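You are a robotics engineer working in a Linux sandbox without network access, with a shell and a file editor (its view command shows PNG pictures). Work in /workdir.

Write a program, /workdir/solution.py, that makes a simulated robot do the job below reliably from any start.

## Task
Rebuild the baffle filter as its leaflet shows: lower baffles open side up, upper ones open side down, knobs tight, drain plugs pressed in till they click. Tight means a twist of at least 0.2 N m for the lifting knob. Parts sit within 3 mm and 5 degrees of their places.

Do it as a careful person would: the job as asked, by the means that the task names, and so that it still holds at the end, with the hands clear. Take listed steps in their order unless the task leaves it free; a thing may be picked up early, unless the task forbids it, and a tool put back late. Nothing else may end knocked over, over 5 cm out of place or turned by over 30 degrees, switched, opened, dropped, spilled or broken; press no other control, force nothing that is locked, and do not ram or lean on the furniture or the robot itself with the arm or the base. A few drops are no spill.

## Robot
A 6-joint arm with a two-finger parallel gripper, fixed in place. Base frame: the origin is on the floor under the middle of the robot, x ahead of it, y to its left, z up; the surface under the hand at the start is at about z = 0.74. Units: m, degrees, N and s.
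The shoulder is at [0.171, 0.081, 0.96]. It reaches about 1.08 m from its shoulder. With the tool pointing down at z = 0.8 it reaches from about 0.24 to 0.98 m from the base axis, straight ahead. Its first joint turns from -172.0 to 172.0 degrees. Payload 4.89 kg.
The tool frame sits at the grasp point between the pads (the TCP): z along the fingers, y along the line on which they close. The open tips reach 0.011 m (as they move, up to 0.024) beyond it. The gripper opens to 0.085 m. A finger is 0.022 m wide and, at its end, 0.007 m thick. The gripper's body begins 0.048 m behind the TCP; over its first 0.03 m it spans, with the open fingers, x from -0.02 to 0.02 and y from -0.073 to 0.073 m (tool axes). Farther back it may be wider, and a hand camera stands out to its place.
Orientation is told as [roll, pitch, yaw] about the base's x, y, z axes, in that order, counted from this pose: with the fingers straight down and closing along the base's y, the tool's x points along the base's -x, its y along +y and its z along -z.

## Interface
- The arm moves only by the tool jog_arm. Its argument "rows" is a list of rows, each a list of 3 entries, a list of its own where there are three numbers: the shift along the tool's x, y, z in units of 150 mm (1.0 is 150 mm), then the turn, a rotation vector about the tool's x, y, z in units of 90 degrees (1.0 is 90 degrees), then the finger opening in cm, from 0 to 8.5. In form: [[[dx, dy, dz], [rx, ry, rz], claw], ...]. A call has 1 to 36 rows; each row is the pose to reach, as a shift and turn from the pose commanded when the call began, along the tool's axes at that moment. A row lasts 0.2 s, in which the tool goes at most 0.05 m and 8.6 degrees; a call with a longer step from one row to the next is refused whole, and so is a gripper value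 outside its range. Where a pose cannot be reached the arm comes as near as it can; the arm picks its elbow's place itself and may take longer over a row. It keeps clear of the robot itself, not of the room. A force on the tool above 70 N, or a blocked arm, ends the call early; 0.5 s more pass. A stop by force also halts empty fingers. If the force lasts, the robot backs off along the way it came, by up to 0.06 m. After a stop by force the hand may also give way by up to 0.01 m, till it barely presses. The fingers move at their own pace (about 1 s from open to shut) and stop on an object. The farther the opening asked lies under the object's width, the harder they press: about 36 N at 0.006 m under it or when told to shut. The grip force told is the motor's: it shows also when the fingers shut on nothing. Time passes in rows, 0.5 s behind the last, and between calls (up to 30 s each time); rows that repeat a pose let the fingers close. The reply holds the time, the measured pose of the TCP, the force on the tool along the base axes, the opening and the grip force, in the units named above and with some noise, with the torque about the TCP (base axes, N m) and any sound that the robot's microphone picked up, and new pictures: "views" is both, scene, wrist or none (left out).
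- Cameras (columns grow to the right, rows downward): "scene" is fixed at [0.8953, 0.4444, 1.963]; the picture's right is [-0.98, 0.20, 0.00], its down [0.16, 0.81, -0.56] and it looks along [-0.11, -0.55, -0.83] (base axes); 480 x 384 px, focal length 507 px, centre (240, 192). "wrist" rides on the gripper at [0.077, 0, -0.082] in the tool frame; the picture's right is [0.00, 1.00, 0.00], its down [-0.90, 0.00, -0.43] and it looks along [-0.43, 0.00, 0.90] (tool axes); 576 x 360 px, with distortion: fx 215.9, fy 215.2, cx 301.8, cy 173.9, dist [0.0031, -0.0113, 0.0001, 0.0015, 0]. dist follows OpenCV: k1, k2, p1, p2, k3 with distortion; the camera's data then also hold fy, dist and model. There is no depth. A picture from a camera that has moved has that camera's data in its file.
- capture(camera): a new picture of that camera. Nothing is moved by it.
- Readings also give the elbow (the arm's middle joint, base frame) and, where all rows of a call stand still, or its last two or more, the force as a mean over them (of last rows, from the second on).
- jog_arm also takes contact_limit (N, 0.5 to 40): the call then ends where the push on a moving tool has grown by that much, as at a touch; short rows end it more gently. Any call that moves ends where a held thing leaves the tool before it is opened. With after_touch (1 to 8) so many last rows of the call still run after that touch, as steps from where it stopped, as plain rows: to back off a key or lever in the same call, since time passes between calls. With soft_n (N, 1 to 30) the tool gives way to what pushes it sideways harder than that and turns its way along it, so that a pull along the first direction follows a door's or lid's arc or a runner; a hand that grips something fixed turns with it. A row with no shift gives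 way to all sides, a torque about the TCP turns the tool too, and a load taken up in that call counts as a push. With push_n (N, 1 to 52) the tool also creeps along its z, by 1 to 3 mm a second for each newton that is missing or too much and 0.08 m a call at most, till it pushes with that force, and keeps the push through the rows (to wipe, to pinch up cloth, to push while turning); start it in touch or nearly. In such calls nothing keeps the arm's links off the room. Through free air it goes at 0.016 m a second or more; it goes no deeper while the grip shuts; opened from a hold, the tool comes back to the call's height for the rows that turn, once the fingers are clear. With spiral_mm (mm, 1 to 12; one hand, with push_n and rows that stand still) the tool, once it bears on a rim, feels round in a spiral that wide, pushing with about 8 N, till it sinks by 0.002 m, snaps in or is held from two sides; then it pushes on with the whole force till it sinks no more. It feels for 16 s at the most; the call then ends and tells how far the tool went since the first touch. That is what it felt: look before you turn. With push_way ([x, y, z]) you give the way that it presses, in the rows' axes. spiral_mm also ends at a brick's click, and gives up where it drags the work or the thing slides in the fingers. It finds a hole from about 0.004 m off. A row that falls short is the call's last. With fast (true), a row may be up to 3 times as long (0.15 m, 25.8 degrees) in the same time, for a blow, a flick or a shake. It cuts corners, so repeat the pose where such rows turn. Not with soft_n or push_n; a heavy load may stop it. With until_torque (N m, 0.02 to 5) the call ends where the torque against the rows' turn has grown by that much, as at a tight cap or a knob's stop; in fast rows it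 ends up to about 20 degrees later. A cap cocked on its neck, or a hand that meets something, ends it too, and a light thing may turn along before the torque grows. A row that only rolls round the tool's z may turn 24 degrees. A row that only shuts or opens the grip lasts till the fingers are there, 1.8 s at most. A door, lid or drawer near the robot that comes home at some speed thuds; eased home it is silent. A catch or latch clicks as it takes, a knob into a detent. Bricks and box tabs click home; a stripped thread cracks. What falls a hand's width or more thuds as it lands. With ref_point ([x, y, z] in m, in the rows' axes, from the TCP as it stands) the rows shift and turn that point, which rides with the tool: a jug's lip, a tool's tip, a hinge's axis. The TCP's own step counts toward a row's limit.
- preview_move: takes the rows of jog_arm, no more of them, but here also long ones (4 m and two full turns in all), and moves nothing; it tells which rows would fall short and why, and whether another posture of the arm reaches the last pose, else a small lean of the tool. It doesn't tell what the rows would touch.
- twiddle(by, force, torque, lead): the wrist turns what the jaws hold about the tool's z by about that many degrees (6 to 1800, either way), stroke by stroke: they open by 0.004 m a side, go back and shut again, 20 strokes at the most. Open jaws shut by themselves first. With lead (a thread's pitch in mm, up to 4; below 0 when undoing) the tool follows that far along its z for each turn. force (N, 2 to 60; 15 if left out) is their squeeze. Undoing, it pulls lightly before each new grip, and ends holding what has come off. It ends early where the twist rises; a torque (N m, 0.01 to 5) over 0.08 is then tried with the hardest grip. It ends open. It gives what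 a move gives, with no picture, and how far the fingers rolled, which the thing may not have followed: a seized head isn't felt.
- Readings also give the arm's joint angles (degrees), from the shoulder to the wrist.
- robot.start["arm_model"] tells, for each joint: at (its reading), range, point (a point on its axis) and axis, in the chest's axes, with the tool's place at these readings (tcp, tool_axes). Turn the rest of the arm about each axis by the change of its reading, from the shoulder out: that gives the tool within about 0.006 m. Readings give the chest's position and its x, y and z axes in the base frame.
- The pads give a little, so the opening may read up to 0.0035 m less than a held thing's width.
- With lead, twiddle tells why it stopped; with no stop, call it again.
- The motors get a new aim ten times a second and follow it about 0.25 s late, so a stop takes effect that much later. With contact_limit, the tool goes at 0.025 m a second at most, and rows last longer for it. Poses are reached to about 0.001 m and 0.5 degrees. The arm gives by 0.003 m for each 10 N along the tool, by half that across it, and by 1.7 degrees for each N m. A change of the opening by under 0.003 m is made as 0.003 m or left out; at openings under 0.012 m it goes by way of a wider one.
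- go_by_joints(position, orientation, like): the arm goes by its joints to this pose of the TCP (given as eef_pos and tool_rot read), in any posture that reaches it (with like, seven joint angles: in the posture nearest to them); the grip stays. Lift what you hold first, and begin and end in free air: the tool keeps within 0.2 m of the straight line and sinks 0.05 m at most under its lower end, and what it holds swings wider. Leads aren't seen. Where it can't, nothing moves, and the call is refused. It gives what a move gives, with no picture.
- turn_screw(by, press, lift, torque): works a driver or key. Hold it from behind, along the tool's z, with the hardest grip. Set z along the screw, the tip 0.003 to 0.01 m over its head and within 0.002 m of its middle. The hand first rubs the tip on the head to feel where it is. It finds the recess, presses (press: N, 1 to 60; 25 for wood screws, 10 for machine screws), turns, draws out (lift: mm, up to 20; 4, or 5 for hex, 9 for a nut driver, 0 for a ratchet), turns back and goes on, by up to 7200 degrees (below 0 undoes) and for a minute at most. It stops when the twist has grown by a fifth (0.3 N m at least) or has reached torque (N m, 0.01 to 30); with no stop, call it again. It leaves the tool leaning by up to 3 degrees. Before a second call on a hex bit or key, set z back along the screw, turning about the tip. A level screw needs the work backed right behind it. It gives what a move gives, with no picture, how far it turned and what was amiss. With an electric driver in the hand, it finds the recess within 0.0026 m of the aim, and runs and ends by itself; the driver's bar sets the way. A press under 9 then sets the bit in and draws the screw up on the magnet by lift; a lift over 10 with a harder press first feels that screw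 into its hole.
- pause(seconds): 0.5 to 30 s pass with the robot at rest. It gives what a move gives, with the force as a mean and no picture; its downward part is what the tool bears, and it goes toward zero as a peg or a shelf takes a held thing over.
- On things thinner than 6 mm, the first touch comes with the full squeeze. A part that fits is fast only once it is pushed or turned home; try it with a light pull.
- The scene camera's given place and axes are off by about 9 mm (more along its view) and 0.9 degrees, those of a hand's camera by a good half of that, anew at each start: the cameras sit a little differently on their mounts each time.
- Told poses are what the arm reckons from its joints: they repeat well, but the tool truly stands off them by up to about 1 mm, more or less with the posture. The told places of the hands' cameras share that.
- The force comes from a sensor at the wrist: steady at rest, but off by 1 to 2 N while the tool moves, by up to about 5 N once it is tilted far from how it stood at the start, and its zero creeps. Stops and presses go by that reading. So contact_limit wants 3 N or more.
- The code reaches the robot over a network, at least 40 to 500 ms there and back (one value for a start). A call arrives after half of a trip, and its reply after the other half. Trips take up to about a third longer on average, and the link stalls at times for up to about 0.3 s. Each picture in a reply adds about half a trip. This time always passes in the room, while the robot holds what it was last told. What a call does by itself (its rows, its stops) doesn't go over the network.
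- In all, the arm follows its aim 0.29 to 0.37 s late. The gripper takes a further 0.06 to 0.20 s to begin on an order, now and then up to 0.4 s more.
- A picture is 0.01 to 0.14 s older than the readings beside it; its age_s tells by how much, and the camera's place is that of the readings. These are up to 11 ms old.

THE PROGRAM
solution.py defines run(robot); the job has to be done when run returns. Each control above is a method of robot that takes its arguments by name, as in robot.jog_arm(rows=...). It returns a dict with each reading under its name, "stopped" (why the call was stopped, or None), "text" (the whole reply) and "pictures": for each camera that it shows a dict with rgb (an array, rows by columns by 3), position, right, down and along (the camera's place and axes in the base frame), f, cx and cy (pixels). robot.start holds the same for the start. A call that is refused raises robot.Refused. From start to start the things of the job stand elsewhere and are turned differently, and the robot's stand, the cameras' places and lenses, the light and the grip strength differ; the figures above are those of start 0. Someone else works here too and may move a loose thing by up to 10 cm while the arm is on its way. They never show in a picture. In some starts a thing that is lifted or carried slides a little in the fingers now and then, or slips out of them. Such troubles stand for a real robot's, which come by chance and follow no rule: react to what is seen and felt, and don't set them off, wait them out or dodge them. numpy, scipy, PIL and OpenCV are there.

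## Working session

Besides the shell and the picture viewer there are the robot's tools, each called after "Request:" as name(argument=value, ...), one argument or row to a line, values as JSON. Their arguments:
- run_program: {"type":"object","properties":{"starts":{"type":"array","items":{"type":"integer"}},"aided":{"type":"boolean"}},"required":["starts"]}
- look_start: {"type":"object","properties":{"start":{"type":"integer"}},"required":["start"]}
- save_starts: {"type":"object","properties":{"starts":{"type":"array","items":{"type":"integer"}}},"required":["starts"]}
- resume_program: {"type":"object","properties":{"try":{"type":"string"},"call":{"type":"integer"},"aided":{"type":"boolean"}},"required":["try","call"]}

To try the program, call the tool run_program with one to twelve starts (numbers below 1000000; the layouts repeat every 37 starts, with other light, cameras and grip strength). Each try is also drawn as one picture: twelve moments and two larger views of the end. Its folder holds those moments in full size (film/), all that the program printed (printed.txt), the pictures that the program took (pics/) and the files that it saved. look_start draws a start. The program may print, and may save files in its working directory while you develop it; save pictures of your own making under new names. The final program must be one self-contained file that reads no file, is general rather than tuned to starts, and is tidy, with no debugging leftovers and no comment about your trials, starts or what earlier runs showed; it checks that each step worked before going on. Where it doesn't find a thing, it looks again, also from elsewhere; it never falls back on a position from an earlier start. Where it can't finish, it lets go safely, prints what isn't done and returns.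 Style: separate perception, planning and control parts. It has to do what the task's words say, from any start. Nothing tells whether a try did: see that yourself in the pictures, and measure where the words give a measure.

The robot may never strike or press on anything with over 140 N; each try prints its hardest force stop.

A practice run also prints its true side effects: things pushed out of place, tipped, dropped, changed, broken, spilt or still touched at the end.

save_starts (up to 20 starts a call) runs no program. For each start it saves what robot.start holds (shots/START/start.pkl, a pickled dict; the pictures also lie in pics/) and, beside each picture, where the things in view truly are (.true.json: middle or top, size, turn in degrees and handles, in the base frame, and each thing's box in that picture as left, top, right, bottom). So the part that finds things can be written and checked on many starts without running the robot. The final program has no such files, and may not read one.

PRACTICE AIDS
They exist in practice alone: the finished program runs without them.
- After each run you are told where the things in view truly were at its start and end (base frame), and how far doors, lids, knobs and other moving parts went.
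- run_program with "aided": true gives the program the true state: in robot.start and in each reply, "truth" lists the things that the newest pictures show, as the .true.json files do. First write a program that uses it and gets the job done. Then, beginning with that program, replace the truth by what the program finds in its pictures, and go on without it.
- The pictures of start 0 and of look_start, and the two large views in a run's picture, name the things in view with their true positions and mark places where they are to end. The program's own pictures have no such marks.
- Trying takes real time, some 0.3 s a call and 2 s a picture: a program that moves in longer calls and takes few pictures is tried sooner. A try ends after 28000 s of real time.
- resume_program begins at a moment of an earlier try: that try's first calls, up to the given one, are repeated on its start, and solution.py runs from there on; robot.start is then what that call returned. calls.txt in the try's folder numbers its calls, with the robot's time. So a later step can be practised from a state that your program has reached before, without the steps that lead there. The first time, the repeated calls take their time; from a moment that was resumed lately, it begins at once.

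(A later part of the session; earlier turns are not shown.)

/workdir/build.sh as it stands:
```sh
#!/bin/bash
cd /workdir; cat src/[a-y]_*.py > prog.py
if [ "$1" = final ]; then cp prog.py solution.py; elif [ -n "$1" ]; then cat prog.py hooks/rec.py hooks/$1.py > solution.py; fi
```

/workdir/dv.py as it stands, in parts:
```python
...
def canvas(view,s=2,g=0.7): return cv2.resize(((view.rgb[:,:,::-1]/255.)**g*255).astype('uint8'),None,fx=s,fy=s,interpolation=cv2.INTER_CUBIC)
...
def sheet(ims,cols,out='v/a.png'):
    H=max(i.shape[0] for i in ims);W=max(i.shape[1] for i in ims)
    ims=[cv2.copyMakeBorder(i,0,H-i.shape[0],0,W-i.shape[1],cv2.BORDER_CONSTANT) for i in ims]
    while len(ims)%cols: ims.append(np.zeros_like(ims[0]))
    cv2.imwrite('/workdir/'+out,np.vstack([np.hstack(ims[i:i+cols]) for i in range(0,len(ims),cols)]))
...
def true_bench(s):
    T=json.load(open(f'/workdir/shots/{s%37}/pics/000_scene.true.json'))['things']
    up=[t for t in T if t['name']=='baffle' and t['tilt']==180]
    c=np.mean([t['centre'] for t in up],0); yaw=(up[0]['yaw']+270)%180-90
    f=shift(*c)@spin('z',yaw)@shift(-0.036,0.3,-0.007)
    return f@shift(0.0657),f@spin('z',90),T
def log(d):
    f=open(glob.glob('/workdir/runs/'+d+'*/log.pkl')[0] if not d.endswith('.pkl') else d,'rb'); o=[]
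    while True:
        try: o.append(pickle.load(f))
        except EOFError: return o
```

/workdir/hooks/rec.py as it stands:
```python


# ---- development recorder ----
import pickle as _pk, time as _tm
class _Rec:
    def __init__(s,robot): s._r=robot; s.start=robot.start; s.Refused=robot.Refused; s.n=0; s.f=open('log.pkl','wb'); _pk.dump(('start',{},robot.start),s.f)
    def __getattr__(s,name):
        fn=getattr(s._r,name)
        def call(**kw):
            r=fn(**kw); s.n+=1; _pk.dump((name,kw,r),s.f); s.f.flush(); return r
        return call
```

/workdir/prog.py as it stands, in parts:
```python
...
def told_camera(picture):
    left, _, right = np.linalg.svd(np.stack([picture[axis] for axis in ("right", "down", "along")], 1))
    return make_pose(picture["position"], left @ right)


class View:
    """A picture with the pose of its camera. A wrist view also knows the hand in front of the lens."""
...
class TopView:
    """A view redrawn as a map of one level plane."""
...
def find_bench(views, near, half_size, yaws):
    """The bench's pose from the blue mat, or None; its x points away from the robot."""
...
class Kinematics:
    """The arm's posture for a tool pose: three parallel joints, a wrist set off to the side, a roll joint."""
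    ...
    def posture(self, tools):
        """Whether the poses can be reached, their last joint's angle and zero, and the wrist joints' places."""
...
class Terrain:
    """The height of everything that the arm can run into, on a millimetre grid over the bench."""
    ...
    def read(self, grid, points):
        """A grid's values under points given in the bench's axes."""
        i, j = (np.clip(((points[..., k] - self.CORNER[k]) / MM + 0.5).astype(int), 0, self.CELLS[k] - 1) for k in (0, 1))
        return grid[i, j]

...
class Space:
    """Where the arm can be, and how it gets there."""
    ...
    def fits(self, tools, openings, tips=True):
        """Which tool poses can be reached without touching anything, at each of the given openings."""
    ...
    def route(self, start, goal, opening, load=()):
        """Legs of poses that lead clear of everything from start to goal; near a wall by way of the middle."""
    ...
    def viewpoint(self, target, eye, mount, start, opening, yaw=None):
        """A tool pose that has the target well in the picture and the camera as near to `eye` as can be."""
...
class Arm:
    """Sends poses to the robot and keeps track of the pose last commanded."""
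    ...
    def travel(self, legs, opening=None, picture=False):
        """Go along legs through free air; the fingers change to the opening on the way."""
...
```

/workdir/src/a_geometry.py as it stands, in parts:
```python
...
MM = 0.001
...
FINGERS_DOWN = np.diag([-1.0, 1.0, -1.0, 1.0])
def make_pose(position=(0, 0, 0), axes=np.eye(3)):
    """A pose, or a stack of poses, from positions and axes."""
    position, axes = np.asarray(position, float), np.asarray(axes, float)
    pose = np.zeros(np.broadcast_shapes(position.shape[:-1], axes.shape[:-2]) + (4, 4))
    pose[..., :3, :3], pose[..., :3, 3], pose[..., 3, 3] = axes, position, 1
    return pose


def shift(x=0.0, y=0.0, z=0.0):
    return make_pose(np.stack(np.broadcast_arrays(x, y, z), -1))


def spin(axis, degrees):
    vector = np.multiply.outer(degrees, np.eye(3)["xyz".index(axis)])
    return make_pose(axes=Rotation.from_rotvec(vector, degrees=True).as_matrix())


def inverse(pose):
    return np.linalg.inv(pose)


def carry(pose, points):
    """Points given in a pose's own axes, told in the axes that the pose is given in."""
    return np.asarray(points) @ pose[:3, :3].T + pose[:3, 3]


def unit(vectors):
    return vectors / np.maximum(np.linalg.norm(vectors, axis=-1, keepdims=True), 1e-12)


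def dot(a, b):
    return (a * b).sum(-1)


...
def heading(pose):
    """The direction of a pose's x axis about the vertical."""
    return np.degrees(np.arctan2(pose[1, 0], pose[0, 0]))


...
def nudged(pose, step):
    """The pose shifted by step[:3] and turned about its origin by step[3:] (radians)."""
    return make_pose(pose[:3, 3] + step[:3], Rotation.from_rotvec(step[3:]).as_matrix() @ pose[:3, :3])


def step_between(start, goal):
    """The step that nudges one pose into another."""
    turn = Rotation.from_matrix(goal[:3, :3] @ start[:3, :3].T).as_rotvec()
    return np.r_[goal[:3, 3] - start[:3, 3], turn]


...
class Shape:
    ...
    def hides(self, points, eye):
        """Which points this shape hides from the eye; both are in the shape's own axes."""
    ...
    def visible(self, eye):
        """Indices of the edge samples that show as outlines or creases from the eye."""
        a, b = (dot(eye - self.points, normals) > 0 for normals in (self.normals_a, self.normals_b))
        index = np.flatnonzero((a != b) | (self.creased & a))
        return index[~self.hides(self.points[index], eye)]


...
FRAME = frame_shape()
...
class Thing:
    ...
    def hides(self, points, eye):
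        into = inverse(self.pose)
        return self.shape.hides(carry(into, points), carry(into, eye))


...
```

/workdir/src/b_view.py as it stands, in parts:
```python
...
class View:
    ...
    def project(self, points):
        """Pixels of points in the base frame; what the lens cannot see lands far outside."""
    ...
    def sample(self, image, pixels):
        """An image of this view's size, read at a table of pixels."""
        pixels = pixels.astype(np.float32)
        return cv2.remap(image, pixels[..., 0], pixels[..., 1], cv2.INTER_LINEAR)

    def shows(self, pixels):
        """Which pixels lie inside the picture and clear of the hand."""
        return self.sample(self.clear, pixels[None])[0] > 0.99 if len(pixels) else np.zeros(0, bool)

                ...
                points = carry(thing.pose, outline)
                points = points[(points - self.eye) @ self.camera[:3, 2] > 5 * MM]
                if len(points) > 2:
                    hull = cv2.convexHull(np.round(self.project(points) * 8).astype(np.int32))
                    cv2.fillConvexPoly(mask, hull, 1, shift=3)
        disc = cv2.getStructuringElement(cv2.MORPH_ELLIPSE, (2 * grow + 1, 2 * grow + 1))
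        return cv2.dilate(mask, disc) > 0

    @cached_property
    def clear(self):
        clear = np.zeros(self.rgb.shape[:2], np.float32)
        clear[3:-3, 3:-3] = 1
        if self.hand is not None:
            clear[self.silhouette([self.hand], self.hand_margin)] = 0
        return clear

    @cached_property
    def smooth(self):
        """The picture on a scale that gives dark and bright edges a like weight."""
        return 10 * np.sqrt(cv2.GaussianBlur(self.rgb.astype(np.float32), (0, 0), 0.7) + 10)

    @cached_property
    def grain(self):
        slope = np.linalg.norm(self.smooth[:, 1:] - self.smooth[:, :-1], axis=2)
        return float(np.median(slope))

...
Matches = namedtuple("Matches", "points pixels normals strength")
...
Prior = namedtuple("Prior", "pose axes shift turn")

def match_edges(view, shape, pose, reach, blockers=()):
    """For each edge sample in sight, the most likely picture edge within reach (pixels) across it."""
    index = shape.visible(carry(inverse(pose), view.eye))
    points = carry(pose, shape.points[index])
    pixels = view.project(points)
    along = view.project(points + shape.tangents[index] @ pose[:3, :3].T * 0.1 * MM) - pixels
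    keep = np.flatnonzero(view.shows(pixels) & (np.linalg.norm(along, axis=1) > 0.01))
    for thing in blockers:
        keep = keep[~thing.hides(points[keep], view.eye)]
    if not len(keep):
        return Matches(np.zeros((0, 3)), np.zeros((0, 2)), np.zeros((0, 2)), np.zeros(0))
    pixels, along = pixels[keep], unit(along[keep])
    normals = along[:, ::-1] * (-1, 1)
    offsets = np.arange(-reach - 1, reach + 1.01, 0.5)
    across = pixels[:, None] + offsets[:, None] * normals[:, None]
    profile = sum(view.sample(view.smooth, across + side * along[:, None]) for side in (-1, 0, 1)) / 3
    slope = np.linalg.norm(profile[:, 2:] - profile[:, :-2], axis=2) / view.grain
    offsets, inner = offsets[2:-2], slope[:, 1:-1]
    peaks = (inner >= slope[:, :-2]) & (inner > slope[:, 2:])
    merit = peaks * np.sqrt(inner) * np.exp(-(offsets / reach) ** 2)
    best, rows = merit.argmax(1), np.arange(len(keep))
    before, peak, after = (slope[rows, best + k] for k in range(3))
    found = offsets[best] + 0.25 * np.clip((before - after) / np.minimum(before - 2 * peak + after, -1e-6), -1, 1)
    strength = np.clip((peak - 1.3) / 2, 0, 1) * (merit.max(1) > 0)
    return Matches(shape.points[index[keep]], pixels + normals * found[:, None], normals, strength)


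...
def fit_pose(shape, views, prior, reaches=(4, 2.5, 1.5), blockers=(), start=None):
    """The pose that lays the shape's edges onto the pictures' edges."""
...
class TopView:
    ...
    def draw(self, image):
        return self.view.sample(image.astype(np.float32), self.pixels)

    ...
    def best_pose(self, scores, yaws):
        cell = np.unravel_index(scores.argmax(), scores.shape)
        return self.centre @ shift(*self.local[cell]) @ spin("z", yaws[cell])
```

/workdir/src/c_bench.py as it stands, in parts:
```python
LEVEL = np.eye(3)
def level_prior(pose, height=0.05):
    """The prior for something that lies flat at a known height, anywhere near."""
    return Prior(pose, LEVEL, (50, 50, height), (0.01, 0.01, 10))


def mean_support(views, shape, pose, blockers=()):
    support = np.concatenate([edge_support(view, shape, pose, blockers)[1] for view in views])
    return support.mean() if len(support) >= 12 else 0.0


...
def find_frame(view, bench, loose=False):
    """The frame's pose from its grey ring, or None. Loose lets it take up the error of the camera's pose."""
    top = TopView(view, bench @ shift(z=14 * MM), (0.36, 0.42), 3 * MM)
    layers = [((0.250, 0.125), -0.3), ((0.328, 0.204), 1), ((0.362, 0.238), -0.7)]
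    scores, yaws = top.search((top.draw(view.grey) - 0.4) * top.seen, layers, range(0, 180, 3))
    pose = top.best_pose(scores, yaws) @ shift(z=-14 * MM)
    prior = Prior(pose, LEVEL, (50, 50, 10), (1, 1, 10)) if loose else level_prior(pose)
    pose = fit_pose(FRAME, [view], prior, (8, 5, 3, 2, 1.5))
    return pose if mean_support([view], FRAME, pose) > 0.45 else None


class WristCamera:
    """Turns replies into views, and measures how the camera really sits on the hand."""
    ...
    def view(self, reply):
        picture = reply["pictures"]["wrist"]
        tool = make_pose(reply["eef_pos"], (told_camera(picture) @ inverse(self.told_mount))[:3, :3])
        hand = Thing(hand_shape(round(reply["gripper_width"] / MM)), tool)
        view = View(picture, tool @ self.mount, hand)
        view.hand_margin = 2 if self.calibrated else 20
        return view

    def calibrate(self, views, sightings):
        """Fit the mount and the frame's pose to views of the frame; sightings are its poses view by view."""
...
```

View /workdir/v/a.png

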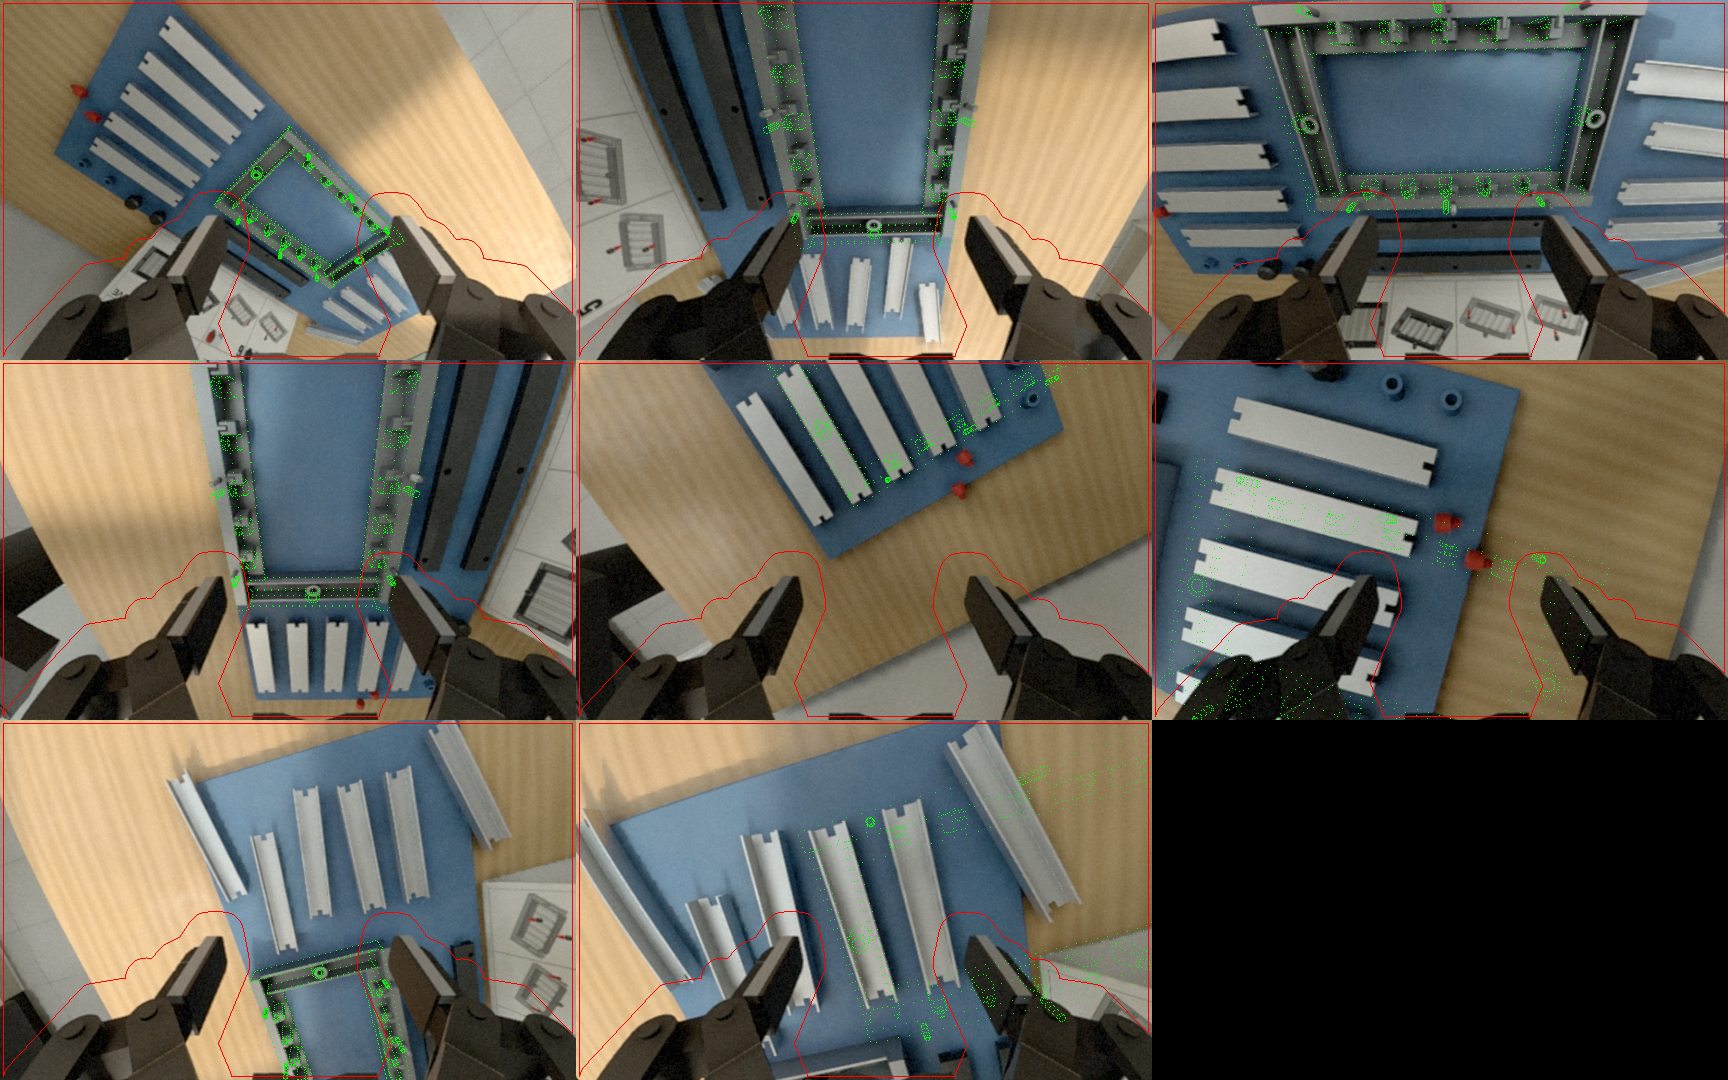

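```bash
cd /workdir; python3 - <<'E'
p='src/b_view.py'; s=open(p).read()
s=s.replace('''    @cached_property
    def logs(self):''','''    @cached_property
    def slopes(self):
        """Products xx, 2xy and yy of the picture's slopes, in units of its grain."""
        x, y = (cv2.Sobel(self.smooth, -1, *order, scale=1 / 8 / self.grain) for order in ((1, 0), (0, 1)))
        return np.dstack([dot(x, x), 2 * dot(x, y), dot(y, y)])

    @cached_property
    def logs(self):''')
s=s.replace('''def match_edges(view, shape, pose, reach, blockers=()):
    """For each edge sample in sight, the most likely picture edge within reach (pixels) across it."""
    index = shape.visible(carry(inverse(pose), view.eye))
    points = carry(pose, shape.points[index])
    pixels = view.project(points)
    along = view.project(points + shape.tangents[index] @ pose[:3, :3].T * 0.1 * MM) - pixels
    keep = np.flatnonzero(view.shows(pixels) & (np.linalg.norm(along, axis=1) > 0.01))
    for thing in blockers:
        keep = keep[~thing.hides(points[keep], view.eye)]
    if not len(keep):
        return Matches(np.zeros((0, 3)), np.zeros((0, 2)), np.zeros((0, 2)), np.zeros(0))
    pixels, along = pixels[keep], unit(along[keep])
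    normals = along[:, ::-1] * (-1, 1)
''','''def edges_in_sight(view, shape, pose, blockers):
    """The edge samples that the view shows (own axes), their pixels and their directions in the picture."""
    index = shape.visible(carry(inverse(pose), view.eye))
    points = carry(pose, shape.points[index])
    pixels = view.project(points)
    along = view.project(points + shape.tangents[index] @ pose[:3, :3].T * 0.1 * MM) - pixels
    keep = np.flatnonzero(view.shows(pixels) & (np.linalg.norm(along, axis=1) > 0.01))
    for thing in blockers:
        keep = keep[~thing.hides(points[keep], view.eye)]
    return shape.points[index[keep]], pixels[keep], unit(along[keep])


def slide(view, shape, pose, span, stride, yaws=(0,), blockers=()):
    """The pose, shifted and turned in the level plane, that has the most picture edges under its own."""
    points, _, along = edges_in_sight(view, shape, pose, blockers)
    if not len(points):
        return pose
    every = len(points) // 400 + 1
    points, (x, y) = points[::every], along[::every].T
    steps = np.arange(-(span // stride), span // stride + 1) * stride
    poses = np.array([nudged(pose, np.array([0, 0, 0, 0, 0, yaw])) for yaw in np.radians(yaws)])
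    poses = (shift(steps[:, None], steps).reshape(-1, 1, 4, 4) @ poses).reshape(-1, 4, 4)
    pixels = view.project(points @ poses[:, :3, :3].transpose(0, 2, 1) + poses[:, None, :3, 3])
    across = np.sqrt(np.abs(dot(view.sample(view.slopes, pixels), np.stack([y * y, -x * y, x * x], -1))))
    return poses[(across / (across + 3)).sum(1).argmax()]


def match_edges(view, shape, pose, reach, blockers=()):
    """For each edge sample in sight, the most likely picture edge within reach (pixels) across it."""
    points, pixels, along = edges_in_sight(view, shape, pose, blockers)
    normals = along[:, ::-1] * (-1, 1)
    if not len(points):
        return Matches(points, pixels, normals, np.zeros(0))
''')
s=s.replace("best, rows = merit.argmax(1), np.arange(len(keep))","best, rows = merit.argmax(1), np.arange(len(points))")
s=s.replace("return Matches(shape.points[index[keep]], pixels + normals","return Matches(points, pixels + normals")
open(p,'w').write(s)
p='src/c_bench.py'; s=open(p).read()
s=s.replace('''    pose = top.best_pose(scores, yaws) @ shift(z=-14 * MM)
    prior = Prior(pose, LEVEL, (50, 50, 10), (1, 1, 10)) if loose else level_prior(pose)
    pose = fit_pose(FRAME, [view], prior, (8, 5, 3, 2, 1.5))
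''','''    pose = slide(view, FRAME, top.best_pose(scores, yaws) @ shift(z=-14 * MM), 21 * MM, 2 * MM, range(-4, 5))
    prior = Prior(pose, LEVEL, (50, 50, 10), (1, 1, 10)) if loose else level_prior(pose)
    pose = fit_pose(FRAME, [view], prior, (5, 5, 3, 3, 2, 1.5))
''')
open(p,'w').write(s)
E
./build.sh survey; cat > t.py <<'E'
from dv import *
for s in (0,2):
    L=log(f'009_start{s}'); cam=WristCamera(L[0][2]); bench,frame,_=true_bench(s)
    ims=[]; V=[cam.view(r) for n,k,r in L[:4]]; t0=time.time()
    F=[find_frame(v,bench,True) for v in V]; print(time.time()-t0)
    for v,f in zip(V,F): print(None if f is None else (np.round(step_between(frame,f)[:3]*1000,1),round(mean_support([v],FRAME,f),2)))
    ok=[i for i in range(4) if F[i] is not None]
    fr=cam.calibrate([V[i] for i in ok],[F[i] for i in ok]); print(np.round(step_between(cam.told_mount,cam.mount)*1000,1), np.round(step_between(frame,fr)[:3]*1000,1),heading(fr),[round(mean_support([V[i]],FRAME,fr),2) for i in ok],time.time()-t0)
    for v in V: im=canvas(v,1.5); draw(im,v,FRAME,fr,r=0); ims.append(im)
    if s==0: sheet(ims,2)
E
python3 t.py
```

```text
1.7383372783660889
(array([-2.5,  2.4,  5.4]), np.float64(0.66))
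(array([-3.6, -0.2,  4.3]), np.float64(0.7))
(array([-0.7,  3.9,  4.7]), np.float64(0.74))
(array([3.4, 0.8, 4.2]), np.float64(0.69))
[-4.4 -2.5  4.3 -2.2  6.1  2.5] [-0.2  0.3  0. ] 44.93086886312694 [np.float64(0.65), np.float64(0.69), np.float64(0.72), np.float64(0.68)] 1.9636235237121582
1.6854596138000488
(array([-2.8,  5.5, -7.7]), np.float64(0.72))
(array([-4.7, -1. , -5.9]), np.float64(0.78))
(array([-0.4,  5. , -6.1]), np.float64(0.78))
(array([ 5.9,  0.4, -6.6]), np.float64(0.76))
[-4.2  0.1 -6.3 12.6 -0.2  4.2] [ 0.6 -0.2 -0. ] 45.10338519466393 [np.float64(0.72), np.float64(0.78), np.float64(0.8), np.float64(0.76)] 1.9004583358764648
```

```bash
cd /workdir; cat > t.py <<'E'
from dv import *
ims=[]
for s,idx in ((0,(2,6)),(2,(4,6))):
    L=log(f'009_start{s}'); cam=WristCamera(L[0][2])
    for i in idx:
        v=cam.view(L[i][2])
        g=lambda a:np.repeat((np.clip(a,0,1)*255).astype('uint8')[...,None],3,2)
        m=g(v.grey); m[...,2]=np.maximum(m[...,2],(v.red*255).astype('uint8'))
        ims+=[canvas(v,1),m,g((v.light-2)/3.6)]
sheet(ims,3)
E
python3 t.py
```

```text
(no output)
```

View /workdir/v/a.png

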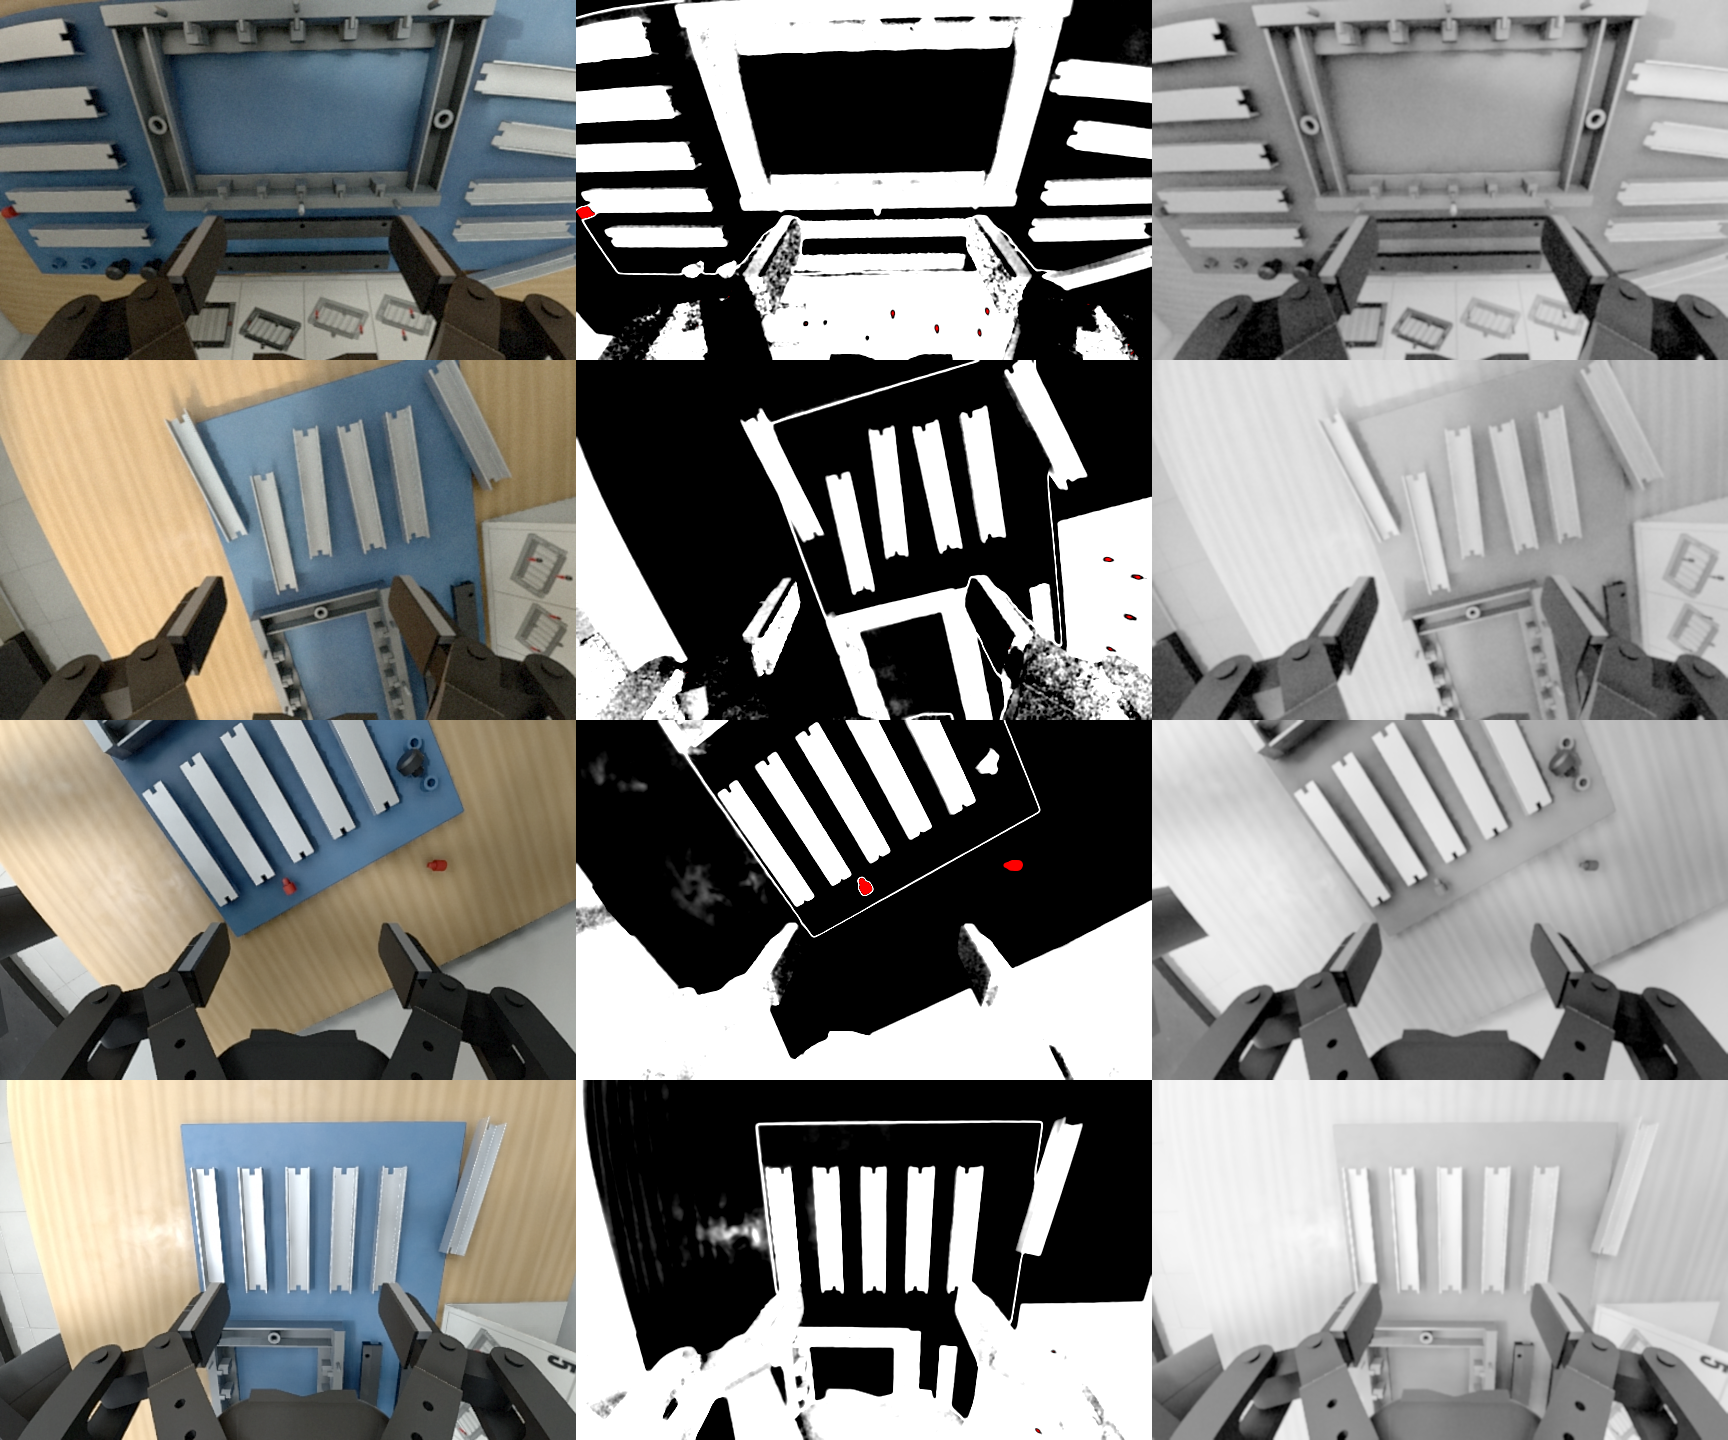

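```bash
cd /workdir; cat > hooks/survey.py <<'E'

def run(robot):
    robot=_Rec(robot)
    arm=Arm(robot); cam=WristCamera(robot.start); kin=Kinematics(robot.start)
    pic=robot.start['pictures']['scene']
    bench=find_bench([View(pic,told_camera(pic))],shift(0.55,0,0.75),(0.7,1.1),range(0,180,3))
    space=Space(kin,Terrain(bench,[]))
    def go(goal,op):
        arm.travel(space.route(arm.aim,goal,0.085),op,picture=True)
        return cam.view(arm.reading)
    def look(target,eye,yaw=None):
        goal=space.viewpoint(target,eye,cam.mount,arm.aim,0.085,yaw)
        return None if goal is None else go(goal,0.085)
    views=[cam.view(robot.start)]
    target=carry(bench,(-0.0657,0,0.015))
    for turn in (90,0,-90):
        yaw=heading(bench)+turn
        views.append(look(target,target+(spin('z',yaw)[:3,:3]@((-0.11,0,0.27) if turn else (-0.06,0,0.24))),yaw))
    found=[(v,find_frame(v,bench,True)) for v in views if v is not None]
    seen=[f is not None for v,f in found]
    found=[(v,f) for v,f in found if f is not None]
    frame=cam.calibrate([v for v,f in found],[f for v,f in found])
    if not all(seen) or frame is None: print(seen,cam.calibrated)
    T=robot.start['truth']; spots=[]
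    for y in (0.34,-0.38):
        target=carry(bench,(0.02,y,0))
        v=look(target,target+carry(spin('z',heading(bench)),(-0.06,0,0.34)))
        if y>0:
            odd=sorted([t for t in T if t['name']=='baffle' and t['tilt']<90],key=lambda t:-t['tilt']-abs(carry(inverse(bench),t['centre'])[0])*10)
            close=[(t['centre'],t['yaw']) for t in odd[:2]]
        else:
            close=[(t['centre'],None) for t in T if 'knob' in t['name']]
            top=TopView(v,bench@shift(0,-0.42,0.005),(0.3,0.19),2*MM)
            sc=cv2.blur(top.draw(v.red)*top.seen,(5,5))
            for k in range(2):
                if sc.max()<0.5: print('no plug'); break
                i=np.unravel_index(sc.argmax(),sc.shape); close.append((top.points[i],None)); cv2.circle(sc,(int(i[1]),int(i[0])),9,0,-1)
        rng=np.random.default_rng(int(abs(bench[0,3])*1e5))
        for c,yaw in close:
            yaws=rng.permutation(np.arange(0,360,20)) if yaw is None else [yaw,yaw+180]
            tools=np.array([make_pose(c)@spin('z',a)@FINGERS_DOWN@spin('y',b)@shift(0,0,-0.075) for b in (0,24,-24,36) for a in yaws])
            ok=space.fits(tools,[0.046])&(np.abs(kin.posture(tools).roll-arm.roll)<130)
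            if ok.any() and space.route(arm.aim,tools[ok][0],0.085): go(tools[ok][0],0.046)
E
./build.sh survey
```

```text
(no output)
```

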